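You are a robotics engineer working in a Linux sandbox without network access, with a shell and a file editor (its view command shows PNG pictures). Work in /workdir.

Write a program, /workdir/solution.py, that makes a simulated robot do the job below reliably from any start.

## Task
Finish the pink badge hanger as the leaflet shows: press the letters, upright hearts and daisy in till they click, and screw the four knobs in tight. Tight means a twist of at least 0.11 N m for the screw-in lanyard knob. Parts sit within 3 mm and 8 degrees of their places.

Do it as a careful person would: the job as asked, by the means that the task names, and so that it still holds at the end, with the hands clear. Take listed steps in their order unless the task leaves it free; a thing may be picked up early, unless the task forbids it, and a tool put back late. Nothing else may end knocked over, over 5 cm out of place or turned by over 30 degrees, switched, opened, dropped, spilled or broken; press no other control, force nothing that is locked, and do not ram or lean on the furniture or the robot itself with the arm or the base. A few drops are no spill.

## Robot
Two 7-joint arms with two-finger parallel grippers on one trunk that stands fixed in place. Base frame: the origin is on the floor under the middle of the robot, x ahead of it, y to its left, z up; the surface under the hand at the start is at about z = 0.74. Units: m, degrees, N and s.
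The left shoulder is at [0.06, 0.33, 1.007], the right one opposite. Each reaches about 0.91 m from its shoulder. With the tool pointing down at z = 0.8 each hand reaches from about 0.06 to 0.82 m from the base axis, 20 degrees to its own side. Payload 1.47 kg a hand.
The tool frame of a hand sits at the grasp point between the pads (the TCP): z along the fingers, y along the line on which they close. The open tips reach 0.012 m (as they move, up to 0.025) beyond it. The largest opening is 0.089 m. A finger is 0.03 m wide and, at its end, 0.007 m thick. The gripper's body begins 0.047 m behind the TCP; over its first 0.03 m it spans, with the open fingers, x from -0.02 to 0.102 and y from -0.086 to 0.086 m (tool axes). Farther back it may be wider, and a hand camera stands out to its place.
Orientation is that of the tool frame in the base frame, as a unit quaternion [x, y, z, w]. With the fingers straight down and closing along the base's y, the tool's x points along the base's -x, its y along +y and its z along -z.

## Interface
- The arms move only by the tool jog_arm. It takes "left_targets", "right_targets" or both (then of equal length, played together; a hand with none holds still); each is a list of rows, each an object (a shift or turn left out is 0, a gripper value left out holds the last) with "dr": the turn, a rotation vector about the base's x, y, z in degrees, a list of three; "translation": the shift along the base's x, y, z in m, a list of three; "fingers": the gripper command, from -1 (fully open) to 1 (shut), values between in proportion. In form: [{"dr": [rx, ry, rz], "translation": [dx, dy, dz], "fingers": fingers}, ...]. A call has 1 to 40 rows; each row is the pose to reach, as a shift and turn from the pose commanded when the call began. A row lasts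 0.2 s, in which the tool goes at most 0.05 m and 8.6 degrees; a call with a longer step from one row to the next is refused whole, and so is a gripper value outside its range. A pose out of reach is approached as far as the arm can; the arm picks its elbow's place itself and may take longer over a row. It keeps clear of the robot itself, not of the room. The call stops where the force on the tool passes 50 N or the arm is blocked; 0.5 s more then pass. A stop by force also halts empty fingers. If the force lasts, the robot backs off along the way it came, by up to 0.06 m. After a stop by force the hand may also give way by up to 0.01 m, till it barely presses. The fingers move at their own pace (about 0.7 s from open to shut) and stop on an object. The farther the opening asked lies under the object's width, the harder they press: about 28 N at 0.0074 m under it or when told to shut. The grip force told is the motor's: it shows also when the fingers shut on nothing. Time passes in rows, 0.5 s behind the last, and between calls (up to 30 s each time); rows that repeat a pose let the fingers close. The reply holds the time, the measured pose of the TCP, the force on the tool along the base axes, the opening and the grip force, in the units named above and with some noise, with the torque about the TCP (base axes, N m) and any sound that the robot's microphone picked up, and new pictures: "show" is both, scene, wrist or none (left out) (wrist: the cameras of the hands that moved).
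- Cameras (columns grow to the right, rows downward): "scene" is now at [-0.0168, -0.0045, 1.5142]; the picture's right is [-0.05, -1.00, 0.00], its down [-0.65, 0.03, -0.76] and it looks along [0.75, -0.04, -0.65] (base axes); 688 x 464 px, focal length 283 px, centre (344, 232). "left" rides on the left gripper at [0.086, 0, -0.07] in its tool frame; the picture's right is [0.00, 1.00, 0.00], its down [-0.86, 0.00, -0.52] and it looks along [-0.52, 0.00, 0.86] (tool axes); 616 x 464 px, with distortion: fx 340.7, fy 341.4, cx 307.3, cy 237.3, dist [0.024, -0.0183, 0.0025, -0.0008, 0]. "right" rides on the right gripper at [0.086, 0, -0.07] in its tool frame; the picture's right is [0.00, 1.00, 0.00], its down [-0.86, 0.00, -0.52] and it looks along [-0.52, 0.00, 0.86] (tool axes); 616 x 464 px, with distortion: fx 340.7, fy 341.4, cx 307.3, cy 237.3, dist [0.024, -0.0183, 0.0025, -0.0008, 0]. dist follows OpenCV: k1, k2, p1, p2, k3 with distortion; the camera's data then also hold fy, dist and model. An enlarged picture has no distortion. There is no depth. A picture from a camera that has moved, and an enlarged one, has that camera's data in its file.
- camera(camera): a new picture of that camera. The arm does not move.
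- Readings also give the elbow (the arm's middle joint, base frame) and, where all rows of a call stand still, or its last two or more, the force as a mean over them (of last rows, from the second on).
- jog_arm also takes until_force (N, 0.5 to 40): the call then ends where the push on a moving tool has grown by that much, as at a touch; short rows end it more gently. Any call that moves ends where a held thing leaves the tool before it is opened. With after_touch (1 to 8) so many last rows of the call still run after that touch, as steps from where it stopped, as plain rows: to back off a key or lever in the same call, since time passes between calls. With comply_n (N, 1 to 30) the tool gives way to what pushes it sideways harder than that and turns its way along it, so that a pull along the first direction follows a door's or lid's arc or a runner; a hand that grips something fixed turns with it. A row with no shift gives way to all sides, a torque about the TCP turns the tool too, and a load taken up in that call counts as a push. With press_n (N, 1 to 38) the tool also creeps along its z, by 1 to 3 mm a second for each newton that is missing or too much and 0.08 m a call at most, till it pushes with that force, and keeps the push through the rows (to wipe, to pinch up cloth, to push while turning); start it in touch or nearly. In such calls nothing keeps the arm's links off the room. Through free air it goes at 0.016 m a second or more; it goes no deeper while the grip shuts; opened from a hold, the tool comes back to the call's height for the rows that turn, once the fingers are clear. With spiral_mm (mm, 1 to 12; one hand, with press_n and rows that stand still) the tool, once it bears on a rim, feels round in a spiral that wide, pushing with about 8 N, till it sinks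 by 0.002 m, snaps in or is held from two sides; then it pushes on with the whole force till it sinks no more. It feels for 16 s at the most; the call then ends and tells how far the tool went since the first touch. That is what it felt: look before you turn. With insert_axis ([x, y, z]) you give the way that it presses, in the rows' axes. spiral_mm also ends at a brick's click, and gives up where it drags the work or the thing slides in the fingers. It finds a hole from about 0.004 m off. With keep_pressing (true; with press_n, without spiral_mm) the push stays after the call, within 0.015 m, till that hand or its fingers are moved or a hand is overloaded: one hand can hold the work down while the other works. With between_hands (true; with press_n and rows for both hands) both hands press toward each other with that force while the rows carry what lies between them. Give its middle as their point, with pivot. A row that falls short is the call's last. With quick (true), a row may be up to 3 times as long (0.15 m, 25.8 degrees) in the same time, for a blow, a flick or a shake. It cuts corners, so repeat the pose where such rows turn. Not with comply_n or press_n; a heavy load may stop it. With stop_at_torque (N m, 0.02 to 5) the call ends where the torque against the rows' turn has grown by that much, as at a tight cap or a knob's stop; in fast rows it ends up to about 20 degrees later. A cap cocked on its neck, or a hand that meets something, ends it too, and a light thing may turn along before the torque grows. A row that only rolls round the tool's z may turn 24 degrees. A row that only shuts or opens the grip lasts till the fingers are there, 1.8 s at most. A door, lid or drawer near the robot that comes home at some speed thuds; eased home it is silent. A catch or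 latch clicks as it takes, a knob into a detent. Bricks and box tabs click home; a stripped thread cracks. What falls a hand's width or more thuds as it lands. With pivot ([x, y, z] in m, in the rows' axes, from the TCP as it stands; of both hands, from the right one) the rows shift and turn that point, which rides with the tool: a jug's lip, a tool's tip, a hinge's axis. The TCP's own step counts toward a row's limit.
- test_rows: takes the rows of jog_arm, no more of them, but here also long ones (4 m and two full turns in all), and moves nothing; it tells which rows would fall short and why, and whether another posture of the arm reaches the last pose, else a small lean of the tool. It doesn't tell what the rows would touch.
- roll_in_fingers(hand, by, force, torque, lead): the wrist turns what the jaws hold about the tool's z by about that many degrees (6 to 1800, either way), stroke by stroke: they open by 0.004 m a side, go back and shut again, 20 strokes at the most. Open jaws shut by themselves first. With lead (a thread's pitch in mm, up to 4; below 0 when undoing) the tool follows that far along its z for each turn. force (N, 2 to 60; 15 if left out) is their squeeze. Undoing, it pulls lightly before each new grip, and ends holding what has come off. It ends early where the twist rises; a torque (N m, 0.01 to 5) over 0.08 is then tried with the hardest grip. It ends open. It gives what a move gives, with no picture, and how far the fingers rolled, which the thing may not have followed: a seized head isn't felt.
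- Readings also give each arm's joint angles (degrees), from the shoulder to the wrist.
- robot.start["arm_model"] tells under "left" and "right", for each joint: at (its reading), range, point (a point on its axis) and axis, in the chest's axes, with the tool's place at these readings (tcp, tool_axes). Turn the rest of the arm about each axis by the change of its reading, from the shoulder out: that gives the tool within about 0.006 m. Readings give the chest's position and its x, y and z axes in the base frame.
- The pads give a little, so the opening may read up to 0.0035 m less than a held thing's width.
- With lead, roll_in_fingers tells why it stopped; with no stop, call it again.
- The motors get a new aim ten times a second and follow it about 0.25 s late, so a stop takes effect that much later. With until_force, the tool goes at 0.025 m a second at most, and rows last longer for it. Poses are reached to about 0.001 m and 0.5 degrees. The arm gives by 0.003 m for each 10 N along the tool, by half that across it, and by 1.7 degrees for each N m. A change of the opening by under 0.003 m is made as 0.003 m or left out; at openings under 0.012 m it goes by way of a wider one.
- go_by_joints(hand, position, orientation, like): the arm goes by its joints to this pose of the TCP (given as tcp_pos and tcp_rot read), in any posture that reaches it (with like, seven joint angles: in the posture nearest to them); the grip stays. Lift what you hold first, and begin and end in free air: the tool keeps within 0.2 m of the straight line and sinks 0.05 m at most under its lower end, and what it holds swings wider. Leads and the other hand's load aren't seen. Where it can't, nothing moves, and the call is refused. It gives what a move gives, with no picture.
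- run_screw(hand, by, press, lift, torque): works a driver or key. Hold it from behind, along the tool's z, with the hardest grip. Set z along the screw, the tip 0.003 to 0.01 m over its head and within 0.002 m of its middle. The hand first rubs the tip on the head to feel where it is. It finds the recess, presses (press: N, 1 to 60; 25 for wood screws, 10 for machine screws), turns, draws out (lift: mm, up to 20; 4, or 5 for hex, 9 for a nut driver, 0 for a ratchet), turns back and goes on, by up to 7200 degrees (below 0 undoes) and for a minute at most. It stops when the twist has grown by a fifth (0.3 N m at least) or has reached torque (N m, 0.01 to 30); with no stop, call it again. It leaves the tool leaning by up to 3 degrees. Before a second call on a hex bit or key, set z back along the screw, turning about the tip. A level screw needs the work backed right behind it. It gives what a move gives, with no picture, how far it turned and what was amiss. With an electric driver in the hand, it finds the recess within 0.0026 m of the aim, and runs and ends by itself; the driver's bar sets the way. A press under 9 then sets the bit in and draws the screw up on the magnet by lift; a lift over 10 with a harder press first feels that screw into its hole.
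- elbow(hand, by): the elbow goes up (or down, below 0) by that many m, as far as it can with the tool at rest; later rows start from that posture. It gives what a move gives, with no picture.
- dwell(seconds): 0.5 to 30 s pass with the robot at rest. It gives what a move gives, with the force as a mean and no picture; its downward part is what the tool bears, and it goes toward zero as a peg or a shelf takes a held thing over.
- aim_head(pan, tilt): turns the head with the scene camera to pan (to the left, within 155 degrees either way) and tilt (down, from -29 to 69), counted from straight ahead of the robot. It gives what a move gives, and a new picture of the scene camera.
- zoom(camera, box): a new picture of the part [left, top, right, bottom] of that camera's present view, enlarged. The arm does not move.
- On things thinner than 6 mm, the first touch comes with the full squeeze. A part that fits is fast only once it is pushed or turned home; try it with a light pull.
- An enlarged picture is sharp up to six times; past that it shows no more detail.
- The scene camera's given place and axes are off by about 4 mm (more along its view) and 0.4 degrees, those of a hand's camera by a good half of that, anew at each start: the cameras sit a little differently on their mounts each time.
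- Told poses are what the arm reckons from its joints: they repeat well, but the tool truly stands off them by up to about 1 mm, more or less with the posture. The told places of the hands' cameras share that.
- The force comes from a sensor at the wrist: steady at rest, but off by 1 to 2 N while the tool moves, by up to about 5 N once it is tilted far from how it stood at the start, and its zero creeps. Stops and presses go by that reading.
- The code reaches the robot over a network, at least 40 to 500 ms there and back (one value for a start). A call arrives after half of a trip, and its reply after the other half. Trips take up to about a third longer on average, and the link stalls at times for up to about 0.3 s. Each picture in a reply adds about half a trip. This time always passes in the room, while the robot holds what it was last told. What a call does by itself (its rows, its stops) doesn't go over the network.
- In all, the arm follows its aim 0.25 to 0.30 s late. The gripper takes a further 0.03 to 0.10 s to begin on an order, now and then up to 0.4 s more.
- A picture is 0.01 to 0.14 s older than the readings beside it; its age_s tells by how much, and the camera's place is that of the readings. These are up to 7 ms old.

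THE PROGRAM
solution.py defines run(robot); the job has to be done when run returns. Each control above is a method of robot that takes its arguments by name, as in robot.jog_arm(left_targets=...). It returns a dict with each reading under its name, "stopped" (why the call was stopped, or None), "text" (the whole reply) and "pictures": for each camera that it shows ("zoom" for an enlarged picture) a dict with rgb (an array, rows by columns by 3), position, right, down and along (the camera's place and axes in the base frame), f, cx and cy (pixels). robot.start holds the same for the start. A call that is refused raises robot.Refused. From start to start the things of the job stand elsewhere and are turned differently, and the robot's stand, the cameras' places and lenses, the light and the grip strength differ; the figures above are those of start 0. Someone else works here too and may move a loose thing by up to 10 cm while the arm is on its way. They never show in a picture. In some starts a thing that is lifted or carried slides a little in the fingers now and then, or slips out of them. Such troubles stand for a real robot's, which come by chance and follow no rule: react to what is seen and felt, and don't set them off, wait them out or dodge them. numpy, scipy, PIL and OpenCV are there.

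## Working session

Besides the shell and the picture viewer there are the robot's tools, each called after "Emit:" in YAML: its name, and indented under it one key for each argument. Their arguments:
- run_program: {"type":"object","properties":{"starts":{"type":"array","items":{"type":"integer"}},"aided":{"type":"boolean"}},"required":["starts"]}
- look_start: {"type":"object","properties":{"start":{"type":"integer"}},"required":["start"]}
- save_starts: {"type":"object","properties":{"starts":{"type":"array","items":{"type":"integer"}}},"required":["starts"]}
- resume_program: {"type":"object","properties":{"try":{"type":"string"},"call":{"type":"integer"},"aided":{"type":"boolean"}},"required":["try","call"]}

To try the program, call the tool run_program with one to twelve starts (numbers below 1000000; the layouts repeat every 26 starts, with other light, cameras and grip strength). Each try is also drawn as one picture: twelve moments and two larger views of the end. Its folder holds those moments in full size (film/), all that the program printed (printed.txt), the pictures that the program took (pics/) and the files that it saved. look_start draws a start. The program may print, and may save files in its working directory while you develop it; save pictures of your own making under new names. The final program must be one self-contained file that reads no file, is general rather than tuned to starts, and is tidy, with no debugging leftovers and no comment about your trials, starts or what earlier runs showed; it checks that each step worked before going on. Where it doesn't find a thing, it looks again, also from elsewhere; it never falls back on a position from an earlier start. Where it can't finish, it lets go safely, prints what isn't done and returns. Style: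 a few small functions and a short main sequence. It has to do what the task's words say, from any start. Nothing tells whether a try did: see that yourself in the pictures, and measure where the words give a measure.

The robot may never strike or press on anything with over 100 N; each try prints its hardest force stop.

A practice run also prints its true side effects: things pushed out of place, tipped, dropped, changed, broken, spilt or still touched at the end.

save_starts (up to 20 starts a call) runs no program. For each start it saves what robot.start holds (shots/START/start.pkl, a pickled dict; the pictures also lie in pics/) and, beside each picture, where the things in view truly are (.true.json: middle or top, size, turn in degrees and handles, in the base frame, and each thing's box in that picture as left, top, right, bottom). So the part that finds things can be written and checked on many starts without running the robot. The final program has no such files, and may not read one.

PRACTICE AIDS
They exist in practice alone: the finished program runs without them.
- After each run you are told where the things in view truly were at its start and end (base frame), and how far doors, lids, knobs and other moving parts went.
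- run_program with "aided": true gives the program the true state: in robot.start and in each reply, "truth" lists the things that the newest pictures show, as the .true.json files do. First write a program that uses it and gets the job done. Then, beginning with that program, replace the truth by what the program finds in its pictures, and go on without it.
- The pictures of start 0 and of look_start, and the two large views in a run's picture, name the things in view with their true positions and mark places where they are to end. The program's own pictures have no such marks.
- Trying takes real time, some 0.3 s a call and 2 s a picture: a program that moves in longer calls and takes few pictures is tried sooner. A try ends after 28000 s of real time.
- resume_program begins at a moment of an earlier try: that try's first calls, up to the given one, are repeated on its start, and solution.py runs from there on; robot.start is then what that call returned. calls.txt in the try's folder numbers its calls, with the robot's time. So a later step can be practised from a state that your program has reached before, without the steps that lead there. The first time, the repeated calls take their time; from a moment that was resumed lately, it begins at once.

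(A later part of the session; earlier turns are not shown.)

```bash
cd /workdir; cat solution.py; for d in runs/010*; do echo == $d; cat $d/log.txt; done
```

```text
import sys; sys.path.insert(0,'/workdir/dev')
from sol import *
def truth(rig,tag):
    r=rig.robot.camera(camera='scene')
    note('TRUTH',tag,[(t['name'].split()[-1],t['centre'],t.get('yaw'),t.get('tilt')) for t in r['truth'] if tag==t['name'].split()[-1].upper()])
def run(robot):
    rig=Rig(robot); bench=Bench(rig); bench.survey()
    note('survey',[p.shape.kind for p in bench.loose])
    for kind,place in [bench.places()[i] for i in (1,3,7,8,11)]:
      try:
        for attempt in range(4):
            part=min([p for p in bench.loose if p.shape.kind==kind],key=lambda p:norm(middle(p)-place.pose[:3,3]))
            hand,grip,width,stop,cost=plan_move(bench.furnish(part),part,place)
            note('plan',kind,hand,stop.role,cost,'pick z',(part.pose@grip)[:3,2],'put z',(stop.pose@grip)[:3,2],'w',width/MM)
            held=pick(bench,part,hand,grip,width); held=see_held(rig,hand,held)
            if stop.role=='table':
                set_down(bench,hand,held,stop); bench.inspect(held.shape.family,stop.pose[:3,3]); continue
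            home,held=line_up(bench,hand,held,stop)
            def rep(tag): note('   ',tag,'left',(rig.tool(hand)-home)[:3,3]/MM,'F',rig.force(hand),str(rig.state['stopped'])[:20],'w',rig.width(hand)/MM)
            rep('start')
            rig.line(hand,shifted(home,-1*MM*UP),0.8*MM,until_force=3); rep('touch')
            if stop.role=='hole':
                part=Part(held.shape,home@held.pose); let_go(bench,hand,part); bench.loose.append(part); continue
            done=Part(held.shape,home@held.pose)
            if kind!='knob':
                if (rig.tool(hand)-home)[2,3]>4*MM:
                    rig.jog(hand,[{}]*2,press_n=9,spiral_mm=3,insert_axis=[0,0,-1]); rep('spiral')
                let_go(bench,hand,done); bench.fixed.append(done); bench.furnish()
                hand,home=press_home(bench,done)
                for n in (15,22,29,37):
                    rig.jog(hand,[{}]*12,press_n=n); rep('press%d'%n)
                note(list(rig.state)[16:])
                rig.shift(hand,0.035*UP)
            else:
                rig.jog(hand,[{}]*6,press_n=5); rep('press')
                for i in range(9):
                    rig.call('roll_in_fingers',hand=hand,by=360,lead=1.25,torque=0.13); rep('roll')
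                    view=rig.view(hand,ball(stop.pose[:3,3]+.02*UP,.04)); seen,sh=look_again(view,Part(held.shape,shifted(stop.pose,max(7-1.25*i,0)*MM*UP)),(.005,.1)); note('knob at',(seen.pose-stop.pose)[:3,3]/MM,sh,keep('roll',view,parts=[seen]))
                let_go(bench,hand,done); bench.fixed.append(done); bench.furnish()
            truth(rig,kind.upper()); break
      except Trouble as e:
        note('TROUBLE',e); break
    print('cpu',__import__('time').process_time())
== runs/010_start0
[3 10s]       settled by [ 0.99 -0.98 -0.51] [-0.02 -0.08  0.09]
[4 12s]       settled by [ 1.59 -0.16  0.51] [ 0.18 -0.19  0.03]
[4 12s] calibrated right [-1.62 -3.33  3.27] [557.26 -25.44 767.8 ] 0.06
[6 18s]       settled by [-0.68 -0.14 -0.56] [ 0.01 -0.02  0.06]
[7 20s]       settled by [-0.85 -0.07 -0.38] [0.09 0.02 0.02]
[8 22s]       settled by [-1.13  0.66  0.35] [ 0.1  -0.06  0.09]
[8 22s] calibrated left [-2.97 -1.62  0.92] [556.7  -24.12 768.36] 0.08
[10 29s]       settled by [-0.97  0.06 -0.09] [ 0.14  0.08 -0.02]
[10 29s] inspect heart left [0.47 0.35 0.76] k003 [-1.01  0.05  0.95]
[10 29s]   found heart 59.89 0.92 [471.8  345.1  762.54] tilt 38.85 1.60 k004
[11 32s]       settled by [-0.85  0.82 -0.66] [ 0.15 -0.1   0.12]
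[11 32s] inspect letter left [0.77 0.27 0.76] k005 [-0.8  -0.09  0.05]
[11 32s]   found E 165.24 0.81 [761.01 273.28 761.26] tilt 33.11 0.40 k006
[12 37s]       settled by [-1.27  0.02 -0.28] [ 0.22 -0.05  0.08]
[12 37s] inspect letter left [0.44 0.24 0.76] k007 [-0.6   0.05]
[12 37s]       settled by [0.49 0.07 0.41] [-0.02 -0.02 -0.06]
[12 37s]   found G 112.73 0.89 [447.12 244.18 764.6 ] tilt 0.27 -0.40 k008
[13 42s]       settled by [-0.7   0.07  0.02] [ 0.01 -0.12 -0.03]
[13 42s] inspect letter left [0.74 0.18 0.76] k009 [-0.78  0.05  0.81]
[13 42s]   found B 158.06 0.90 [741.84 178.72 761.18] tilt 16.11 -0.40 k010
[14 45s]       settled by [-0.73  0.32 -0.09] [-0.09 -0.03  0.02]
[14 45s] inspect knob left [0.68 0.17 0.76] k011 [-0.17  0.05  0.33]
[14 45s]   found knob 70.88 0.84 [677.36 165.61 760.64] tilt 83.82 2.00 k012
[15 48s]       settled by [-0.73  0.47 -0.3 ] [ 0.03 -0.07  0.11]
[15 48s] inspect daisy left [0.74 0.09 0.76] k013 [-0.21  0.05  0.76]
[15 48s]   found daisy 54.68 0.95 [744.55  87.11 765.36] tilt 5.21 -4.00 k014
[16 50s]       settled by [-0.35  0.64  0.3 ] [-0.03 -0.16 -0.  ]
[16 50s] inspect heart left [ 0.72 -0.18  0.76] k015 [-0.83  0.05  0.72]
[16 50s]   found heart 76.99 0.94 [ 723.35 -179.75  762.47] tilt 38.76 1.00 k016
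[17 53s] inspect letter left [ 0.42 -0.21  0.76] k017 [-0.67  0.05  0.53]
[17 53s]   found S 91.62 0.84 [ 435.42 -203.47  755.81] tilt 0.40 -0.60 k018
[19 60s]       settled by [ 0.96 -0.53  0.19] [ 0.   -0.05  0.05]
[19 60s] inspect knob right [ 0.74 -0.27  0.76] k019 [-0.73  0.05  0.41]
[19 60s]   found knob 107.41 0.86 [ 724.5  -267.63  760.6 ] tilt 83.16 2.19 k020
[20 63s]       settled by [-0.05 -0.91  0.1 ] [-0.04  0.07  0.03]
[20 63s] inspect letter right [ 0.53 -0.31  0.76] k021 [-0.65  0.05  0.14]
[20 63s]   found A 90.84 0.86 [ 527.36 -312.91  767.32] tilt 0.69 -0.40 k022
[21 67s]       settled by [ 1.05 -1.23 -0.35] [-0.01 -0.09 -0.06]
[21 67s] inspect letter right [ 0.62 -0.32  0.76] k023 [-0.46  0.05  1.52]
[21 67s]   found D 109.24 0.89 [ 611.16 -312.78  767.19] tilt 0.37 -0.60 k024
[22 70s]       settled by [ 0.31 -1.37  0.33] [-0.37  0.2   0.04]
[22 70s] inspect knob right [ 0.48 -0.34  0.76] k025 [-0.73 -0.4   0.05]
[22 70s]       settled by [ 0.39  0.46 -0.25] [-0.07  0.11  0.02]
[22 70s]   found knob 102.59 0.92 [ 468.96 -350.58  760.51] tilt 83.12 2.00 k026
[23 73s]       settled by [ 1.22 -0.34  0.22] [ 0.08 -0.12  0.12]
[23 73s] inspect knob right [0.76 0.   0.76] k027 [-0.54  0.05]
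[23 73s]       settled by [ 0.2  -0.62 -0.4 ] [ 0.03  0.   -0.05]
[23 73s]   found knob 78.40 0.80 [765.41   6.19 757.46] tilt 64.55 2.00 k028
[23 73s] survey ['heart', 'E', 'G', 'B', 'knob', 'daisy', 'heart', 'S', 'knob', 'A', 'D', 'knob', 'knob']
[23 73s] plan A right place 3.27 pick z [-0.01  0.   -1.  ] put z [-0. -0. -1.] w 51.40
[25 77s]       settled by [ 1.24 -0.5  -0.18] [ 0.04 -0.07 -0.03]
[25 77s] pick A right share 0.84 moved [-0.09  0.71 -1.2 ] 0.52 k029
[28 83s]   shut -0.10 [ 0.4 -0.2  0.1] off [ 0.61 -0.04  0.64]
[29 85s]       settled by [ 1.33 -0.51 -0.21] [ 0.11 -0.02  0.08]
[29 85s]   held 0.80 shift [-1.84 -0.29 -0.24] turn [-0.36  0.04 -0.17] k030
[30 88s]       settled by [ 0.61 -0.35 -0.3 ] [ 0.04 -0.03  0.05]
[30 88s]   held 0.81 shift [-0.08 -0.02  0.05] turn [-0.13  0.09 -0.04] k031
[30 88s]   holes 9 [ 0.1  -0.66 -0.51] [0.   0.   0.01] k032
[31 91s]     start left [-1.51  1.14 10.25] F [ 0.5 -0.2 -0.2] None w 51.30
[32 93s]     touch left [-1.21  1.24  7.95] F [ 0.2 -0.2  0.6] stopped in row 8 (ri w 51.30
[33 98s]     spiral left [-2.51 -2.16  0.25] F [0.4 0.  0.8] stopped in row 2 (ri w 51.30
[40 110s]   fingertips at [0.51 0.49 1.24] right
[41 113s]     press15 left [1.31 1.49 1.04] F [-5.3 -3.9 15.3] None w 15.60
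[42 116s]     press22 left [1.41 1.69 0.94] F [-8.4 -6.2 21.5] None w 15.90
[43 119s]     press29 left [ 1.71  1.99 -0.16] F [-11.3  -7.1  28.8] None w 15.90
[44 122s]     press37 left [ 2.31  4.99 -0.16] F [-12.6  -6.6  37. ] None w 15.90
[44 122s] ['right_ft_torque', 'right_gripper_width', 'right_finger_force', 'right_joint angles', 'right_elbow', "right joints allow a turn about the tool's z of", 'chest position', 'chest axes', 'head pan, tilt', 'truth', 'pictures']
[45 124s] TRUTH A [('a', [0.586, 0.052, 0.77], -90.0, 0)]
[45 124s] plan G left place 3.33 pick z [-0.  0. -1.] put z [-0.  0. -1.] w 47.05
[48 130s]       settled by [-0.69  0.21 -0.14] [ 0.09 -0.07  0.  ]
[48 130s] pick G left share 0.83 moved [ 0.85  0.1  -0.67] 0.49 k033
[51 136s]   shut -0.25 [0.3 0.3 0.3] off [-0.47  0.53  0.1 ]
[52 138s]       settled by [-1.1   0.36 -0.11] [ 0.08 -0.02 -0.02]
[52 138s]   held 0.74 shift [ 0.7  -0.5   0.47] turn [ 0.03 -0.43  0.2 ] k034
[53 140s]       settled by [-0.63  0.03  0.61] [ 0.04 -0.11 -0.12]
[53 140s]   held 0.75 shift [ 0.04 -0.01 -0.04] turn [-0.04  0.07 -0.1 ] k035
[53 140s]   holes 7 [ 0.84  0.44 -0.1 ] [ 0.04 -0.02  0.05] k036
[54 142s]     start left [-0.15 -0.32 11.03] F [-0.1  0.1  0.2] None w 46.80
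[55 146s]     touch left [ 0.45 -0.82  0.43] F [0.3 0.4 2.4] None w 46.80
[60 155s]   fingertips at [0.29 0.16 1.29] left
[61 158s]     press15 left [ 0.99 -0.04  0.99] F [-4.2  3.9 15.4] None w 33.60
[62 161s]     press22 left [ 3.39 -0.54 -0.01] F [-3.6  5.2 22.3] None w 31.50
[63 164s]     press29 left [ 4.09 -0.64  0.19] F [-6.1  7.  28.5] None w 32.40
[64 167s]     press37 left [ 4.79 -0.64 -0.11] F [-7.7  9.7 36.6] None w 32.70
[64 167s] ['right_ft_torque', 'right_gripper_width', 'right_finger_force', 'right_joint angles', 'right_elbow', "left joints allow a turn about the tool's z of", 'chest position', 'chest axes', 'head pan, tilt', 'truth', 'pictures']
[65 169s] TRUTH G [('g', [0.586, -0.05, 0.77], -90.0, 0)]
[65 169s] plan heart right place 10.76 pick z [ 0.07  0.23 -0.97] put z [ 0.75  0.15 -0.64] w 29.32
[68 177s]       settled by [1.39 0.07 0.02] [ 0.09 -0.08  0.  ]
[68 177s] pick heart right share 0.89 moved [ 0.47 -0.32 -0.6 ] 0.47 k037
[70 181s]   shut -0.52 [0.2 0.6 0. ] off [0.94 0.98 0.33]
[71 184s]       settled by [ 1.19  0.03 -0.06] [ 0.07 -0.07  0.02]
[71 184s]   held 0.83 shift [-1.46 -1.05 -0.1 ] turn [-0.79  0.06 -0.41] k038
[75 190s]       settled by [ 1.33 -0.29  0.47] [ 0.05 -0.1  -0.01]
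[75 190s]   held 0.78 shift [-0.03 -0.03  0.11] turn [0.11 0.   0.26] k039
[75 190s]   holes 4 [ 1.7  -0.66  0.02] [ 0.   -0.   -0.01] k040
[76 192s]     start left [-1.03  0.35 10.56] F [1.1 1.8 0. ] None w 28.80
[77 194s]     touch left [-0.63  0.35  5.16] F [0.6 1.5 0.2] stopped in row 9 (ri w 28.80
[78 212s]     spiral left [-0.73  0.25 -1.64] F [ 2.8 -1.6  8.1] None w 28.80
[86 225s]   fingertips at [ 0.54 -0.65  0.45] right
[87 228s]     press15 left [ 1.04 -0.75 -0.05] F [-6.3 -1.9 15.3] None w 0.00
[88 232s]     press22 left [ 0.94 -0.55 -0.85] F [-11.2  -2.8  21.8] None w 0.00
[89 234s]     press29 left [ 1.04 -0.15 -0.85] F [-14.1  -4.   30.1] None w 0.00
[90 238s]     press37 left [ 1.04 -0.05 -0.95] F [-17.7  -4.7  37.1] None w 0.00
[90 238s] ['right_ft_torque', 'right_gripper_width', 'right_finger_force', 'right_joint angles', 'right_elbow', "right joints allow a turn about the tool's z of", 'chest position', 'chest axes', 'head pan, tilt', 'truth', 'pictures']
[91 239s] TRUTH HEART [('heart', [0.472, 0.347, 0.759], 176.0, 40), ('heart', [0.586, -0.197, 0.77], -93.0, 0)]
[91 239s] plan daisy left place 4.04 pick z [ 0.19 -0.01 -0.98] put z [ 0.16 -0.07 -0.98] w 29.68
[94 246s]       settled by [-1.03  0.79 -0.2 ] [ 0.12  0.01 -0.08]
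[94 246s] pick daisy left share 0.86 moved [1.05 1.67 0.6 ] 3.29 k041
[97 251s]   shut 1.52 [0.1 0.2 0.5] off [-0.1  -0.04 -0.65]
[98 253s]       settled by [-0.92  0.65 -0.4 ] [ 0.09 -0.04  0.08]
[98 253s]   held 0.80 shift [ 0.09 -0.    0.43] turn [ 2.25 -0.4   0.91] k042
[101 258s]       settled by [-0.57  0.4   0.59] [ 0.05 -0.19  0.06]
[101 258s]   held 0.83 shift [ 0.06 -0.01 -0.03] turn [-0.16 -0.15  0.1 ] k043
[101 258s]   holes 8 [ 1.   -0.12  0.11] [0.02 0.   0.13] k044
[102 259s]     start left [ 0.79 -0.38 10.78] F [-0.1  0.2  0. ] None w 31.20
[103 263s]     touch left [ 0.59 -0.78  2.28] F [0.5 0.  1.1] stopped in row 15 (l w 31.20
[110 273s]   fingertips at [ 0.12 -0.3   1.55] left
[111 276s]     press15 left [ 0.52 -0.8   1.15] F [-4.8  4.5 14.9] None w 0.00
[112 280s]     press22 left [ 0.42 -1.   -0.25] F [-8.1  6.4 22.1] None w 0.00
[113 282s]     press29 left [ 0.52 -1.5  -0.35] F [-10.5   8.7  28.2] None w 0.00
[114 286s]     press37 left [ 1.12 -2.5  -0.35] F [-13.9  10.3  36.1] None w 0.00
[114 286s] ['right_ft_torque', 'right_gripper_width', 'right_finger_force', 'right_joint angles', 'right_elbow', "left joints allow a turn about the tool's z of", 'chest position', 'chest axes', 'head pan, tilt', 'truth', 'pictures']
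[115 287s] TRUTH DAISY [('daisy', [0.522, -0.026, 0.771], -175.0, 0)]
[115 287s] plan knob right hole 14.69 pick z [ 0.31  0.64 -0.71] put z [ 0.17  0.3  -0.94] w 25.00
[118 297s]       settled by [1.68 0.56 0.15] [ 0.07 -0.04  0.08]
[118 297s] pick knob right share 0.87 moved [ 0.67  0.66 -1.05] 1.26 k045
[120 304s]   shut -0.10 [0.4 1.2 2.1] off [0.08 1.49 1.83]
[121 306s]       settled by [1.38 0.1  0.21] [ 0.09 -0.06  0.04]
[121 306s]   held 0.66 shift [-1.34 -1.72 -0.06] turn [-0.04 -0.35 -0.07] k046
[122 310s]   held 0.58 shift [-0.24 -0.04  0.08] turn [ 0.01 -0.08  0.04] k047
[122 310s]   holes 4 [ 0.68  0.09 -0.32] [ 0.03 -0.   -0.02] k048
[123 312s]     start left [ 0.44  0.45 11.23] F [0.4 0.9 0. ] None w 24.90
[124 316s]     touch left [-0.06 -0.55  0.13] F [0.2 0.8 0.1] stopped in row 16 (r w 24.90
[126 319s] plan knob right place 3.17 pick z [ 0.  0. -1.] put z [ 0.  0. -1.] w 25.00
[128 322s]       settled by [ 0.38 -0.64 -0.17] [ 0.05 -0.07  0.03]
[128 322s] pick knob right share 0.81 moved [-0.14 -1.42 -0.5 ] 0.26 k049
[130 327s]   shut -0.10 [ 0.1  0.  -0.2] off [ 0.83 -0.25  0.18]
[131 329s]       settled by [ 0.68 -0.84 -0.16] [0.03 0.02 0.12]
[131 329s]   held 0.53 shift [-0.9  -0.05 -0.33] turn [ 0.5  -0.29  0.02] k050
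[132 332s]       settled by [ 0.41 -0.51 -0.2 ] [-0.02  0.03 -0.  ]
[132 332s]   held 0.59 shift [-0.16 -0.    0.17] turn [-0.06  0.12  0.05] k051
[132 332s]   holes 8 [ 1.17 -1.33 -0.34] [-0.    0.01  0.07] k052
[133 334s]     start left [-0.26  0.24 12.18] F [ 0.3  0.  -0.1] None w 24.90
[134 336s]     touch left [-0.46  0.74  5.68] F [-0.1  0.8 -0.7] stopped in row 9 (ri w 24.90
[135 338s]     press left [-0.46  0.74  5.68] F [-2.1  0.9  4.7] None w 24.90
[136 365s]     roll left [-1.86  0.24  4.18] F [ 0.4  0.3 -0.3] None w 37.20
[136 365s]       settled by [ 0.13 -0.81 -0.12] [ 0.01 -0.    0.03]
[136 365s] knob at [ 0.35 -0.47  4.28] 0.71 k053
[137 392s]     roll left [-1.76  1.04  3.68] F [ 0.3  0.  -0.6] None w 36.00
[137 392s]       settled by [ 0.21 -0.6  -0.17] [ 0.06 -0.01  0.04]
[137 392s] knob at [ 0.85 -1.    3.12] 0.71 k054
[138 420s]     roll left [-0.96  0.64  2.68] F [ 0.3  0.1 -0.6] None w 36.00
[138 420s] knob at [ 0.71 -0.69  2.08] 0.70 k055
[139 447s]     roll left [-1.36 -0.06  1.98] F [ 0.3  0.4 -0.6] None w 36.00
[139 447s]       settled by [ 0.05 -0.65 -0.2 ] [ 0.06 -0.01 -0.04]
[139 447s] knob at [ 0.67 -1.06  0.96] 0.68 k056
[140 474s]     roll left [0.04 0.74 1.18] F [ 0.3 -0.2 -0.7] None w 36.00
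[140 474s]       settled by [ 0.03 -0.65 -0.17] [ 0.01 -0.05 -0.01]
[140 474s] knob at [ 1.58 -1.14  0.12] 0.69 k057
[141 509s]     roll left [-1.76  0.84  0.38] F [ 0.1 -0.1 -0.5] the twist at the wri w 36.30
[141 509s]       settled by [ 1.03 -0.8  -0.25] [ 0.07 -0.06 -0.  ]
[141 509s] knob at [ 0.41 -0.89 -0.89] 0.69 k058
[142 520s]     roll left [-1.66  0.74  0.28] F [ 0.3 -0.3 -0.6] the twist at the wri w 37.20
[142 520s]       settled by [ 0.82 -0.84 -0.7 ] [-0.03 -0.07  0.05]
[142 520s] knob at [ 0.2  -0.95 -1.38] 0.69 k059
[143 532s]     roll left [-1.56  0.54  0.28] F [ 0.2  0.1 -0.5] the twist at the wri w 36.00
[143 532s]       settled by [ 1.07 -0.75 -0.52] [ 0.05 -0.1   0.07]
[143 532s] knob at [ 0.45 -0.87 -1.19] 0.69 k060
[144 544s]     roll left [-1.36  0.44  0.18] F [ 0.   0.1 -0.6] the twist at the wri w 36.00
[144 544s]       settled by [ 0.76 -0.84 -0.26] [ 0.06 -0.05  0.06]
[144 544s] knob at [ 0.2  -0.88 -0.98] 0.68 k061
[146 548s] TRUTH KNOB [('knob', [0.681, 0.163, 0.76], -35.0, 83), ('knob', [0.721, -0.264, 0.76], 84.0, 83), ('knob', [0.521, -0.091, 0.786], -172.0, 0), ('knob', [0.467, -0.354, 0.76], -114.0, 83)]
== runs/010_start25
[2 7s]       settled by [ 0.73 -0.28  0.33] [ 0.01 -0.08  0.02]
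[3 12s]       settled by [-0.33 -0.98 -0.09] [0.03 0.22 0.08]
[4 13s]       settled by [-0.11 -1.39  0.19] [ 0.    0.16 -0.09]
[4 13s] calibrated right [-1.09  0.08  4.34] [ 558.64 -125.3   764.42] 0.16
[6 20s]       settled by [ 0.2   0.61 -0.02] [-0.04  0.16  0.11]
[7 21s]       settled by [ 0.4   1.43 -0.22] [0.01 0.05 0.14]
[8 23s]       settled by [-0.35  0.66 -0.26] [ 0.07  0.1  -0.04]
[8 23s] calibrated left [ 2.2  -3.45  9.05] [ 555.87 -127.92  764.73] 0.24
[10 29s]       settled by [-1.01  0.03  0.  ] [-0.21  0.07 -0.03]
[10 29s] inspect heart left [0.75 0.26 0.75] k003 [-1.07  0.05  0.96]
[10 29s]   found heart 68.14 0.91 [746.08 259.68 758.83] tilt 38.51 2.40 k004
[11 32s]       settled by [-0.85  0.3  -0.46] [-0.09  0.   -0.05]
[11 32s] inspect letter left [0.42 0.19 0.75] k005 [-0.73  0.05  0.29]
[11 32s]   found E 170.40 0.83 [437.1  200.9  754.36] tilt 23.54 -0.40 k006
[12 37s]       settled by [-0.54  0.89 -0.25] [-0.05  0.11  0.04]
[12 37s] inspect letter left [0.77 0.18 0.75] k007 [-0.79  0.05  0.55]
[12 37s]   found B 163.23 0.84 [770.91 181.89 753.71] tilt 24.47 1.20 k008
[13 41s]       settled by [-0.59  0.72  0.09] [-0.09  0.08  0.01]
[13 41s] inspect letter left [0.53 0.16 0.75] k009 [-0.5   0.05]
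[13 41s]   found G 111.10 0.90 [526.71 167.03 768.3 ] tilt 0.71 3.99 k010
[14 44s]       settled by [-0.86  0.85  0.16] [-0.07 -0.02  0.02]
[14 44s] inspect knob left [0.73 0.12 0.75] k011 [-0.71  0.05  0.19]
[14 44s]   found knob 108.15 0.82 [711.86 114.82 759.12] tilt 83.43 3.99 k012
[15 46s]       settled by [-1.03 -0.35 -0.04] [-0.07  0.09 -0.02]
[15 46s] inspect daisy left [0.68 0.05 0.75] k013 [-0.5   0.05  1.39]
[15 46s]       settled by [ 0.36  0.77 -0.3 ] [0.05 0.03 0.05]
[15 46s]   found daisy 53.64 0.94 [679.66  53.55 761.7 ] tilt 3.58 -4.00 k014
[16 48s]       settled by [-0.25  1.05  0.24] [ 0.02  0.11 -0.01]
[16 48s] inspect knob left [ 0.76 -0.1   0.75] k015 [-0.73  0.05  0.27]
[16 48s]       settled by [0.25 0.15 0.77] [-0.02 -0.03  0.01]
[16 48s]   found knob 85.06 0.81 [ 765.48 -111.25  753.93] tilt 65.09 2.00 k016
[18 54s]       settled by [-0.3  -0.98 -0.29] [-0.13  0.12  0.18]
[18 54s] inspect knob right [ 0.75 -0.27  0.75] k017 [-0.85  0.05  0.4 ]
[18 54s]       settled by [-0.17 -0.79 -0.15] [-0.05 -0.07 -0.02]
[18 54s]   found knob 94.37 0.82 [ 743.98 -256.19  757.18] tilt 85.01 3.80 k018
[19 57s] inspect knob right [ 0.36 -0.4   0.75] k019 [-0.54 -0.23  0.05]
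[19 57s]   found knob 100.59 0.94 [ 363.27 -408.48  747.94] tilt 83.29 2.00 k020
[20 59s]       settled by [-0.35 -0.78  0.38] [ 0.1   0.14 -0.02]
[20 59s] inspect letter right [ 0.76 -0.41  0.75] k021 [-0.55  0.05  0.4 ]
[20 59s]   found D 109.34 0.91 [ 757.52 -409.89  752.33] tilt 0.28 -0.40 k022
[21 63s]       settled by [-0.6  -0.17 -0.  ] [0.1  0.03 0.05]
[21 63s] inspect heart right [ 0.48 -0.49  0.75] k023 [-0.97  0.05  1.36]
[21 63s]   found heart 53.74 0.85 [ 478.55 -492.27  759.96] tilt 31.38 2.00 k024
[22 66s]       settled by [-0.62 -1.39 -0.34] [ 0.11  0.12 -0.07]
[22 66s] inspect letter right [ 0.7  -0.54  0.75] k025 [-0.77  0.05  0.29]
[22 66s]   found A 93.11 0.83 [ 703.41 -547.13  753.43] tilt 24.88 0.20 k026
[23 69s]       settled by [-0.81 -0.99  0.36] [ 0.12  0.17 -0.12]
[23 69s] inspect letter right [ 0.55 -0.56  0.75] k027 [-0.57  0.05  0.82]
[23 69s]   found S 159.43 0.88 [ 549.23 -568.76  743.46] tilt 179.71 -0.20 k028
[23 69s] survey ['heart', 'E', 'B', 'G', 'knob', 'daisy', 'knob', 'knob', 'knob', 'D', 'heart', 'A', 'S']
[23 69s] plan A right place 8.61 pick z [-0.04  0.09 -1.  ] put z [ 0.34  0.   -0.94] w 49.40
[25 77s]       settled by [ 0.7  -1.15  0.15] [-0.22  0.02 -0.04]
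[25 77s] pick A right share 0.77 moved [-1.8   2.42 -1.16] 0.98 k029
[28 82s]   shut 0.20 [0.3 0.3 2.4] off [-0.25 -0.23  1.08]
[29 85s]       settled by [ 0.53 -0.98 -0.13] [-0.15  0.05  0.06]
[29 85s]   held 0.75 shift [ 0.28 -0.36  1.08] turn [-0.49  0.36 -0.33] k030
[32 89s]   held 0.72 shift [-0.1  -0.04  0.08] turn [-0.44 -0.07 -0.22] k031
[32 89s]   holes 12 [ 2.    0.78 -0.4 ] [-0.11  0.06 -0.04] k032
[33 90s]     start left [ 0.15  0.43 11.29] F [ 0.7 -0.1  0. ] None w 49.60
[34 94s]     touch left [0.25 0.23 1.09] F [ 0.5 -0.1  0.9] stopped in row 16 (r w 49.60
[41 104s]   fingertips at [0.49 0.39 5.33] right
[42 107s]     press15 left [1.89 2.19 4.83] F [-3.3 -0.9 15. ] None w 15.30
[43 110s]     press22 left [1.89 2.59 3.83] F [-5.8 -1.9 21.4] None w 15.50
[44 113s]     press29 left [1.89 2.99 3.83] F [-9.4 -3.8 29.3] None w 15.50
[45 114s]     press37 left [3.99 2.99 4.03] F [-0.5 -0.7  2.4] stopped in row 4 (ri w 15.30
[45 114s] ['right_ft_torque', 'right_gripper_width', 'right_finger_force', 'right_joint angles', 'right_elbow', "right joints allow a turn about the tool's z of", 'chest position', 'chest axes', 'head pan, tilt', 'stops so far', 'stopped in row 4 (right hand)', 'truth', 'pictures']
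[46 115s] TRUTH A [('a', [0.586, -0.048, 0.77], -90.0, 0)]
[46 115s] plan G right place 3.75 pick z [-0.01  0.   -1.  ] put z [-0.  0. -1.] w 47.05
[48 121s]       settled by [ 0.53 -1.3   0.09] [-0.2   0.05 -0.01]
[48 121s] pick G right share 0.39 moved [ 1.42 -2.53 -1.06] 2.42 k033
[48 121s] TROUBLE the G isn't where it was
```

```bash
cd /workdir; cat src/1_head.py src/3_shapes.py src/4_vision.py; cut -c1-200 src/2_outlines.py | head -20
```

```text
"""Finishes the badge hanger: presses in the letters, hearts and daisy, then screws in the four knobs.

Each part is found with the cameras by fitting its shape to the picture's edges. A grip is planned that lets it go
straight into its holes; where there is none, it is set down in a better pose and taken anew.
Poses are 4 x 4 matrices, lengths are in metres and angles in radians unless said otherwise.
"""
from collections import namedtuple
from functools import lru_cache

import sys; sys.path.insert(0, '/workdir/dev')  # dev
from devlog import trace, note, keep  # dev
import cv2
import numpy as np
from numpy.linalg import inv, norm
from scipy import ndimage, sparse
from scipy.optimize import least_squares
from scipy.spatial import ConvexHull
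from scipy.spatial.transform import Rotation

cv2.setNumThreads(1)
MM = 0.001
DEG = np.pi / 180
UP = np.array([0.0, 0.0, 1.0])

# The kit, in mm. The board's frame lies in the middle of the plaque's face: x to the letters' tops, y left, z up.
LETTERS = ("B", "A", "D", "G", "E", "S")
THICKNESS, PEG_LENGTH, KNOB_LENGTH = 13.6 * MM, 8.7 * MM, 44 * MM
PEG_PROFILE = [(0, -8.7), (1.9, -8.7), (3, -7.2), (3, 0)]
STUD_PROFILE = [(0, -8.5), (2, -8.5), (2.8, -7.5), (2.8, 0)]
KNOB_PROFILE = [(0, 0), (9, 0), (9, 3.3), (5.9, 8.5), (5.5, 24.5), (12.5, 29.3), (12.5, 40.5), (9, 44), (0, 44)]
PEG_OFFSET = {"B": (12, 0), "A": (0, 11.2), "D": (12, 0), "G": (20, 0), "E": (12, 0), "S": (20, 0)}
PLACES = [("B", 28.5, 140.4), ("A", 20.5, 76.45), ("D", 28.5, 39.45), ("G", 28.5, -25.5), ("E", 28.5, -64.5),
          ("S", 28.5, -127.5), ("heart", 28.5, 172), ("heart", 28.5, -172), ("daisy", -35.5, 0),
          ("knob", -35.5, 140), ("knob", -35.5, 65), ("knob", -35.5, -65), ("knob", -35.5, -140)]
RACK_HOLES, RACK_TOP = [(145.6, y) for y in (105, 35, -35, -105)], -7.5
TRAY_HOLES, TRAY_TOP = [(30.7, -362), (-9.3, -362), (95.7, -362), (41.6, -299), (41.6, -275), (-18.3, -279), (-40.7, -279),
                        (95.7, 362), (-29.4, 267), (-29.4, 307), (135.5, 287), (67.6, 300), (43.7, 300), (22.5, 374),
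                        (-1.3, 374)], -7.7
# The work board's blocks as (x from, x to, y from, y to, top), each mirrored to the other side.
BLOCKS = [(-115, 205, 0, 400, -19), (78, 90, 0, 156, -11), (-90, -78, 0, 156, -11), (-20, 20, 226, 238, -11),
          (-65, 165, 255, 395, TRAY_TOP), (130, 161, 0, 130, RACK_TOP),
          (-77, 77, 0, 190, 0), (-62, 62, 0, 197, 0), (-49, 49, 0, 209, 0), (-38, 38, 0, 218, 0), (-24, 24, 0, 225, 0)]
TABLE, WALL, LEFT_END = -28, -610, 645
LEAFLET = (239, -197, 227, 263, 0.567)  # its foot's x, y from, y to, its height and how it leans back
PLAQUE_HEIGHT = 0.74 - TABLE * MM


class Trouble(Exception):
    """A step didn't work out."""


# ---------------------------------------------------------------- poses and shapes

def unit(v):
    return v / np.maximum(norm(v, axis=-1, keepdims=True), 1e-12)


def pose(R=np.eye(3), p=np.zeros(3)):
    T = np.zeros(np.broadcast_shapes(np.shape(R)[:-2], np.shape(p)[:-1]) + (4, 4))
    T[..., :3, :3], T[..., :3, 3], T[..., 3, 3] = R, p, 1
    return T


def apply(T, points):
    return points @ np.swapaxes(T[..., :3, :3], -1, -2) + T[..., None, :3, 3]


def shifted(T, by):
    return pose(T[..., :3, :3], T[..., :3, 3] + by)


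def turn(axis, angle):
    """Rotations about axis 0, 1 or 2, for an angle or an array of them."""
    i, j = (axis + 1) % 3, (axis + 2) % 3
    R = np.zeros(np.shape(angle) + (3, 3))
    R[..., axis, axis] = 1
    R[..., i, i] = R[..., j, j] = np.cos(angle)
    R[..., j, i] = np.sin(angle)
    R[..., i, j] = -R[..., j, i]
    return R


def facing(direction):
    """A rotation whose z runs along the direction."""
    x, y, z = np.moveaxis(unit(direction), -1, 0)
    return turn(2, np.arctan2(y, x)) @ turn(1, np.arccos(z))


def rotvec(R):
    return Rotation.from_matrix(R[..., :3, :3]).as_rotvec()


def grid(*axes):
    """All combinations of the axes' values, one to a row."""
    return np.stack(np.meshgrid(*axes, indexing="ij"), -1).reshape(-1, len(axes))


def face_rings(kind):
    if kind == "daisy":
        arc = np.linspace(-73, 73, 8)[:-1] * DEG
        petal = np.c_[10.5 + 5.2 * np.cos(arc), 5.2 * np.sin(arc)] * MM
        return [np.vstack([petal @ turn(2, k * 45 * DEG)[:2, :2].T for k in range(8)])]
    return [np.array([p.split(",") for p in ring.split()], float) * 0.1 * MM for ring in OUTLINES[kind].split("|")]


def prism_edges(ring, step=1.2 * MM):
    """Rows of (point, tangent, both faces' normals, length) along the edges of an extruded ring."""
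    ring = np.c_[ring, np.zeros(len(ring))]
    side = np.roll(ring, -1, 0) - ring
    tangent = unit(side)
    normal = np.cross(tangent, UP)
    arc = np.r_[0, np.cumsum(norm(side, axis=1))]
    at = np.arange(step / 2, arc[-1], step)
    i = np.searchsorted(arc, at) - 1
    rim, up = ring[i] + tangent[i] * (at - arc[i])[:, None], np.tile(UP, (len(i), 1))
    rows = [np.c_[rim + z * UP, tangent[i], sign * up, normal[i], np.full(len(i), step)]
            for z, sign in ((0, -1), (THICKNESS, 1))]
    for z in (np.arange(8) + 0.5) * THICKNESS / 8:
        rows.append(np.c_[ring + z * UP, 0 * ring + UP, np.roll(normal, 1, 0), normal, np.full(len(ring), THICKNESS / 8)])
    return np.vstack(rows)


def lathe_edges(profile, centre, count):
    """The same for a profile of (radius, height) that is turned about z."""
    corners = np.array([(r, 0, z) for r, z in profile]) * MM
    side = np.diff(corners, axis=0)
    normal = np.cross([0, 1, 0], unit(side))
    rows = [np.r_[corners[i], 0, 1, 0, normal[i - 1], normal[i], 2 * np.pi * corners[i, 0] / count]
            for i in range(1, len(side))]
    half = turn(2, np.pi / count)
    for start, along, n in zip(corners, side, normal):
        pieces = int(np.ceil(norm(along) / (1.5 * MM))) if along[2] else 0
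        rows += [np.r_[start + along * (k + 0.5) / pieces, unit(along), n @ half, half @ n, norm(along) / pieces]
                 for k in range(pieces)]
    rows = np.array(rows)
    spun = np.einsum("kij,nvj->knvi", turn(2, np.arange(count) * 2 * np.pi / count), rows[:, :12].reshape(-1, 4, 3))
    spun[:, :, 0] += centre
    return np.c_[spun.reshape(-1, 12), np.tile(rows[:, 12], count)]


def peg_centres(kind):
    offset = np.r_[PEG_OFFSET.get(kind, (0, 0)), 0] * MM
    return np.unique([offset, -offset], axis=0)


class Shape:
    """A part's edges and solid. The origin is where its pegs leave the body; z points away from them."""
    CELL = 0.5 * MM
    MARCH = np.r_[np.arange(1, 8, 1.0), np.arange(8, 50, 3.0)] * MM

    def __init__(self, kind):
        self.kind, self.pegs = kind, peg_centres(kind)
        self.family = "letter" if kind in LETTERS else kind
        self.symmetry = {"S": 2, "daisy": 8, "knob": 360}.get(kind, 1)
        self.twins = pose(turn(2, np.linspace(0, 2 * np.pi, min(self.symmetry, 24), endpoint=False)))
        self.rings = [] if kind == "knob" else face_rings(kind)
        body = np.vstack([prism_edges(ring) for ring in self.rings] or [lathe_edges(KNOB_PROFILE, 0, 36)])
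        profile = STUD_PROFILE if kind == "knob" else PEG_PROFILE
        edges = np.vstack([body] + [lathe_edges(profile, peg, 16) for peg in self.pegs])
        self.points, self.tangent, self.left, self.right = np.split(edges[:, :12], 4, axis=1)
        self.length, self.is_body = edges[:, 12], np.arange(len(edges)) < len(body)
        self.sharp = np.sum(self.left * self.right, 1) < np.cos(35 * DEG)
        self.centre = (body[:, :3].min(0) + body[:, :3].max(0)) / 2
        self.corner = self.points.min(0) - 2 * MM
        self.solid = self.voxels(profile)
        self.surface = self.points[np.unique(np.round(self.points / (2.5 * MM)), axis=0, return_index=True)[1]]

    def voxels(self, peg_profile):
        x, y, z = (np.arange(a, b + 2 * MM, self.CELL) for a, b in zip(self.corner, self.points.max(0)))

        def turned(profile, centre):
            radius, height = np.array(profile).T * MM
            return np.hypot(x[:, None, None] - centre[0], y[:, None] - centre[1]) < np.interp(z, height, radius, 0, 0)

        if self.rings:
            face = np.zeros((len(x), len(y)), np.uint8)
            cv2.fillPoly(face, [np.int32((r - self.corner[:2])[:, ::-1] / self.CELL * 16) for r in self.rings], 1, 8, 4)
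            solid = (face[:, :, None] > 0) & (z >= 0) & (z <= THICKNESS)
        else:
            solid = turned(KNOB_PROFILE, (0, 0))
        for peg in self.pegs:
            solid |= turned(peg_profile, peg)
        return ndimage.binary_erosion(solid)

    def holds(self, points):
        index = ((points - self.corner) / self.CELL + 0.5).astype(np.intp)
        return self.solid.ravel()[np.ravel_multi_index(np.moveaxis(index, -1, 0), self.solid.shape, mode="clip")]

    def seen_edges(self, eye):
        """The edge points that show from the eye, and for each whether it borders on the background."""
        ray = unit(eye - self.points)
        a, b = np.einsum("ij,ij->i", self.left, ray), np.einsum("ij,ij->i", self.right, ray)
        rim = a * b < 0
        i = np.flatnonzero(rim | (self.sharp & (np.minimum(a, b) > 0.12)))
        i = i[~self.holds(self.points[i, None] + ray[i, None] * self.MARCH[:, None]).any(1)]
        return i, rim[i] & ~self.holds(self.points[i, None] - ray[i, None] * self.MARCH[::2, None]).any(1)


shape_of = lru_cache(None)(Shape)


# ---------------------------------------------------------------- pictures

# Weights of log red, green and blue that are higher on a part than on what lies round it.
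TINT = {"letter": (-1.6, -0.6, 1.2), "heart": (1.0, -1.3, 0.3), "daisy": (0.6, 0.8, -1.1), "knob": (-0.3, 0.0, 1.6)}


class View:
    """A picture with its camera. The mount is the correction of the camera's told pose."""

    def __init__(self, picture, mount=np.eye(4)):
        self.rgb, self.cache = picture["rgb"], {}
        axes = Rotation.from_matrix(np.c_[picture["right"], picture["down"], picture["along"]]).as_matrix()
        self.told = pose(axes, np.asarray(picture["position"]))
        self.pose = self.told @ mount
        self.f = np.array([picture["f"], picture.get("fy", picture["f"])])
        self.c = np.array([picture["cx"], picture["cy"]]) - 0.5
        self.dist = np.array(picture.get("dist", np.zeros(5)), float)

    @property
    def eye(self):
        return self.pose[:3, 3]

    def project(self, points):
        local = (points - self.eye) @ self.pose[:3, :3]
        n = local[..., :2] / np.maximum(local[..., 2:], 1e-3)
        if self.dist.any():
            k1, k2, p1, p2 = self.dist[:4]
            r = np.minimum(np.sum(n * n, -1, keepdims=True), 2.0)
            n = n * (1 + k1 * r + k2 * r * r + 2 * (n @ [p2, p1])[..., None]) + r * [p2, p1]
        return n * self.f + self.c

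    def on_level(self, pixels, z):
        """Where the pixels' rays meet the level z."""
        n = cv2.undistortPoints(((pixels - self.c) / self.f).reshape(-1, 1, 2), np.eye(3), self.dist)[:, 0]
        ray = np.c_[n, np.ones(len(n))] @ self.pose[:3, :3].T
        return self.eye + ray * ((z - self.eye[2]) / np.minimum(ray[:, 2], -1e-3))[:, None]

    def scale(self, point):
        """Pixels to the metre at that point."""
        return self.f[0] / max((point - self.eye) @ self.pose[:3, 2], 0.02)

    def shows(self, points, border=2):
        uv = self.project(points)
        return np.all((uv > border) & (uv < np.array(self.rgb.shape[1::-1]) - 1 - border), -1)

    def sample(self, pixels, blur):
        """Colours at the pixels (an array of rows, columns, 2), blurred by about that many pixels."""
        level = int(np.clip(np.round(np.log2(max(blur, 0.1))), 0, 3))
        if level not in self.cache:
            image = cv2.GaussianBlur(self.rgb, (0, 0), 0.8) if level == 0 else self.rgb
            for _ in range(level):
                image = cv2.pyrDown(image)
            self.cache[level] = (cv2.GaussianBlur(image, (0, 0), 0.7) if level else image).astype(np.float32)
        return cv2.remap(self.cache[level], np.float32(pixels / 2 ** level), None, cv2.INTER_LINEAR,
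                         borderMode=cv2.BORDER_REPLICATE)


# ---------------------------------------------------------------- fitting shapes to pictures

PITCH, SPAN, TURNS = 1.5 * MM, 23, 48


@lru_cache(None)
def templates(kind, distance):
    """The shape's outline from all sides: the cameras' rotations in its frame, and its normals as sparse rows."""
    shape = shape_of(kind)
    sights = np.array([turn(2, azimuth) @ turn(1, polar) for polar in np.linspace(0, np.pi, 16)
                       for azimuth in np.linspace(0, 2 * np.pi / shape.symmetry,
                                                  1 + int(29 * np.sin(polar) / shape.symmetry), endpoint=False)])
    rows = np.zeros((len(sights), 2 * SPAN + 1, 2 * SPAN + 1, 2), np.float32)
    for row, R in zip(rows, sights):
        i, outer = shape.seen_edges(shape.centre - distance * R[:, 2])
        i = i[outer & shape.is_body[i]]
        local, tangent = (shape.points[i] - shape.centre) @ R, shape.tangent[i] @ R
        normal = tangent[:, 1::-1] * [1, -1]
        normal *= np.sign(np.sum(normal * ((shape.left[i] + shape.right[i]) @ R)[:, :2], 1, keepdims=True))
        cell = np.round(local[:, :2] * distance / (distance + local[:, 2:]) / PITCH).astype(int).clip(-SPAN, SPAN)
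        np.add.at(row, tuple(cell.T + SPAN), normal * shape.length[i, None] / MM)
    lengths = norm(rows, axis=-1).sum((1, 2))
    return sights, sparse.csr_matrix(rows.reshape(len(rows), -1)), lengths


def rough_poses(kinds, view, point, reach, keep):
    """The best few (kind, pose) from matching outlines all round the point."""
    shifts, distance = int(reach / PITCH), norm(point - view.eye)
    steps = np.arange(-SPAN - shifts - 1, SPAN + shifts + 2) * PITCH
    plane = np.c_[grid(steps, steps), np.zeros(len(steps) ** 2)].reshape(len(steps), len(steps), 3)
    frames = facing(point - view.eye) @ turn(2, np.arange(TURNS) * 2 * np.pi / TURNS)
    sets = [templates(kind, 0.2 if distance < 0.45 else 1.0) for kind in kinds]
    sights, lengths = np.vstack([s[0] for s in sets]), np.concatenate([s[2] for s in sets])
    matrix = sparse.vstack([s[1] for s in sets]).tocsr()
    owner = np.repeat(kinds, [len(s[0]) for s in sets])
    score, where = np.zeros((2, TURNS, len(sights)))
    for k, frame in enumerate(frames):
        colour = view.sample(view.project(point + plane @ frame.T), 0.8 * MM * view.scale(point))
        slope = -np.stack(np.gradient(np.log(colour + 10) @ np.float32(TINT[shape_of(kinds[0]).family])), -1)[1:-1, 1:-1]
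        slope /= norm(slope, axis=-1, keepdims=True) + np.float32(0.07)
        windows = np.lib.stride_tricks.sliding_window_view(slope, (2 * shifts + 1,) * 2, (0, 1))
        match = matrix @ windows.reshape(matrix.shape[1], -1)
        score[k], where[k] = match.max(1) - 0.3 * lengths, match.argmax(1)
    found = []
    for k, j in zip(*np.unravel_index(np.argsort(-score, axis=None)[:60 * keep], score.shape)):
        shape, R = shape_of(str(owner[j])), frames[k] @ sights[j].T
        if all(kind != shape.kind or turn_between(shape, T, R) > 22 * DEG for kind, T in found):
            offset = (np.array(divmod(where[k, j], 2 * shifts + 1)) - shifts) * PITCH
            found.append((shape.kind, pose(R, point + frames[k][:, :2] @ offset - R @ shape.centre)))
            if len(found) == keep:
                break
    return found


def turn_between(shape, A, B):
    """The angle between two orientations of the shape, its symmetry left aside."""
    M = A[:3, :3].T @ B[:3, :3]
    step = 2 * np.pi / shape.symmetry
    twist = (np.arctan2(M[1, 0] - M[0, 1], M[0, 0] + M[1, 1]) + step / 2) % step - step / 2
    return np.hypot(np.arccos(np.clip(M[2, 2], -1, 1)), twist)


class Edges:
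    """The edges of a shape that show in a view."""

    def __init__(self, shape, T, view):
        i, outer = shape.seen_edges(T[:3, :3].T @ (view.eye - T[:3, 3]))
        inside = view.shows(apply(T, shape.points[i]))
        self.shape, self.view, self.i = shape, view, i[inside]
        self.outer, self.body = outer[inside], shape.is_body[self.i]

    def measure(self, T, reach):
        """Looks across each edge for a step in colour. Sets how far off it is (m) and how clear (0 to 1)."""
        shape, view, i, R = self.shape, self.view, self.i, T[:3, :3]
        self.points = apply(T, shape.points[i])
        across = np.cross(unit(self.points - view.eye), shape.tangent[i] @ R.T)
        self.length = shape.length[i] * norm(across, axis=1) / MM
        outward = np.sign(np.sum(across * ((shape.left[i] + shape.right[i]) @ R.T), 1, keepdims=True))
        self.across = unit(across) * outward
        scale = view.scale(T[:3, 3])
        step = max(reach / 6, 0.5 / scale)
        uv, out = view.project(self.points), view.project(self.points + self.across * step)
        normal, at = out - uv, np.arange(-8, 9)
        line = uv[:, None] + normal[:, None] * at[:, None]
        aside = 2 * normal[:, None, ::-1] * [1, -1]
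        one, other = np.split(view.sample(np.vstack([line + aside, line - aside]), step * scale), 2)
        colour = (one + other) / 2
        level = colour.mean(1, keepdims=True) + 15
        slope = (colour[:, 2:] - colour[:, :-2]) / level
        size = norm(slope, axis=-1)
        wrong_way = (slope @ np.float32(TINT[shape.family]) > 0) & (self.outer & self.body)[:, None]
        clear = np.maximum(size - 0.5 * norm((one - other)[:, 1:-1] / level, axis=-1), 0)
        clear = clear / (clear + 0.1) * np.where(wrong_way, 0.6, 1)
        peak = (size[:, 1:-1] >= size[:, 2:]) & (size[:, 1:-1] >= size[:, :-2])
        merit = peak * clear[:, 1:-1] * np.exp(-0.5 * (at[2:-2] / 4.5) ** 2)
        n, k = np.arange(len(i)), merit.argmax(1) + 1
        a, b, c = size[n, k - 1], size[n, k], size[n, k + 1]
        self.offset = (k - 7 + np.clip(0.5 * (a - c) / np.minimum(a - 2 * b + c, -1e-6), -1, 1)) * step
        self.clear = clear[n, k] * peak[n, k - 1]
        self.noise = 1.3 * step
        return self


def refine(shape, T, views, reaches, stiffness=(0.02, 0.5)):
    """Moves the pose till the shape's edges lie on those in the views. Gives it and its information matrix."""
    damping = np.diag(np.repeat(1 / np.array(stiffness) ** 2, 3))
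    information, moved = damping, np.zeros(6)
    for reach in reaches:
        centre = apply(T, shape.centre[None])[0]
        edges = [e.measure(T, reach * MM) for e in (Edges(shape, T, view) for view in views) if len(e.i) > 8]
        if not edges:
            break
        J = np.vstack([np.c_[e.across, np.cross(e.points - centre, e.across)] for e in edges])
        offset = np.concatenate([e.offset for e in edges])
        noise = np.concatenate([np.full(len(e.i), e.noise) for e in edges])
        trust = np.concatenate([e.clear ** 2 * e.length * np.where(e.outer, 1, 0.6) for e in edges]) / (3 * noise) ** 2
        step = np.zeros(6)
        for width in (4, 2, 1.2, 1):
            weight = trust / (1 + ((offset - J @ step) / (width * noise)) ** 2) ** 2
            information = (J.T * weight) @ J + damping
            step = np.linalg.solve(information, J.T @ (weight * offset) - damping @ moved)
        moved += step
        R = Rotation.from_rotvec(step[3:]).as_matrix() @ T[:3, :3]
        T = pose(R, centre + step[:3] - R @ shape.centre)
    return T, information


def evidence(shape, T, views, reach=0.6):
    """How well the views bear the pose out: a merit to compare poses by, and the least share of outline matched."""
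    merit, shares = 0.0, []
    for view in views:
        e = Edges(shape, T, view)
        if len(e.i) <= 8:
            return -np.inf, 0.0
        e.measure(T, reach * MM)
        hit = np.minimum(e.clear / 0.6, 1) * np.exp(-0.5 * (e.offset / (1.5 * e.noise)) ** 2)
        outline = e.outer & e.body
        merit += np.sum(e.length * (hit - np.where(outline, 0.45, 0.25)) * np.where(e.body, 1, 2))
        shares.append(np.sum((e.length * hit)[outline]) / max(np.sum(e.length[outline]), 25))
    return merit, min(shares)


def recognise(kinds, views, point, reach=12 * MM, keep=14):
    """The (merit, share matched, kind, pose) that explain the views round the point, the best first."""
    found = [guess for view in views for guess in rough_poses(kinds, view, point, reach, keep // len(views))]
    found = [(kind, refine(shape_of(kind), T, views, (4, 3, 2, 1.3))[0]) for kind, T in found]
    found.sort(key=lambda f: -evidence(shape_of(f[0]), f[1], views, 1.3)[0])
    found = found[:4] + [(kind, twin) for kind, T in found[:1] for twin in look_alikes(shape_of(kind), T, views[0])]
    found = [(kind, refine(shape_of(kind), T, views, (3, 2, 1.3, 0.8, 0.6))[0]) for kind, T in found]
    return sorted(((*evidence(shape_of(kind), T, views), kind, T) for kind, T in found), key=lambda f: -f[0])


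def look_alikes(shape, T, view):
    """Poses with nearly the same outline: tilted the other way, turned over or turned half round."""
    if shape.kind == "knob":
        turns = [np.eye(3)]
    else:
        turns = [np.eye(3), turn(0, np.pi), turn(1, np.pi), turn(2, np.pi)]
    centre = apply(T, shape.centre[None])[0]
    sight = unit(centre - view.eye)
    mirrored = (np.eye(3) - 2 * np.outer(sight, sight)) @ T[:3, :3] @ np.diag([1, -1, 1] if shape.kind == "knob" else [1, 1, -1])
    return [pose(R @ M, centre - R @ M @ shape.centre) for R in (T[:3, :3], mirrored) for M in turns][1:]

# Face outlines in tenths of a mm (x: upward on the plaque, y: left; origin between the pegs). "|" starts a hole.
OUTLINES = {
    "B": """
        243,69 228,83 208,88 195,85 184,79 178,72 173,61 169,58 -165,59 -171,61 -184,79 -195,86 -213,88
        -230,82 -240,71 -246,57 -247,33 -257,7 -258,-141 -256,-181 -247,-215 -233,-243 -209,-274 -180,-297
        -146,-313 -111,-321 -74,-320 -45,-314 -7,-296 20,-276 56,-293 78,-299 100,-302 123,-301 146,-296
        168,-288 187,-278 215,-255 234,-232 248,-205 256,-174 258,-142 258,1 256,15 249,33 247,55 | -51,-59
        -48,-63 -47,-155 -52,-178 -62,-192 -77,-202 -95,-205 -113,-201 -122,-195 -130,-188 -139,-168
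        -141,-61 | 139,-59 141,-142 139,-161 134,-171 123,-180 109,-185 95,-184 78,-173 73,-165 70,-155
        69,-61 74,-58""",
    "A": """
        -52,-66 -55,-70 -99,-89 -114,-76 -129,-69 -136,-69 -155,-78 -166,-90 -170,-100 -171,-115 -172,-206
        -168,-225 -159,-236 -147,-244 -133,-247 -119,-244 -104,-234 -93,-213 311,-52 326,-40 339,-19 342,-8
        342,0 342,8 339,19 326,40 311,52 -93,213 -104,234 -119,244 -133,247 -147,244 -159,236 -168,225
        -172,206 -171,115 -170,100 -166,90 -155,78 -136,69 -129,69 -114,76 -99,89 -55,70 -52,66 | 66,-24
        66,24 126,0""",
    "D": """
        226,-217 241,-188 250,-162 255,-134 257,-106 256,7 247,34 247,53 244,64 238,75 229,82 211,88 197,86
        182,77 171,59 163,58 -169,58 -180,75 -186,80 -199,87 -209,88 -221,86 -230,82 -243,68 -247,55 -248,33
```

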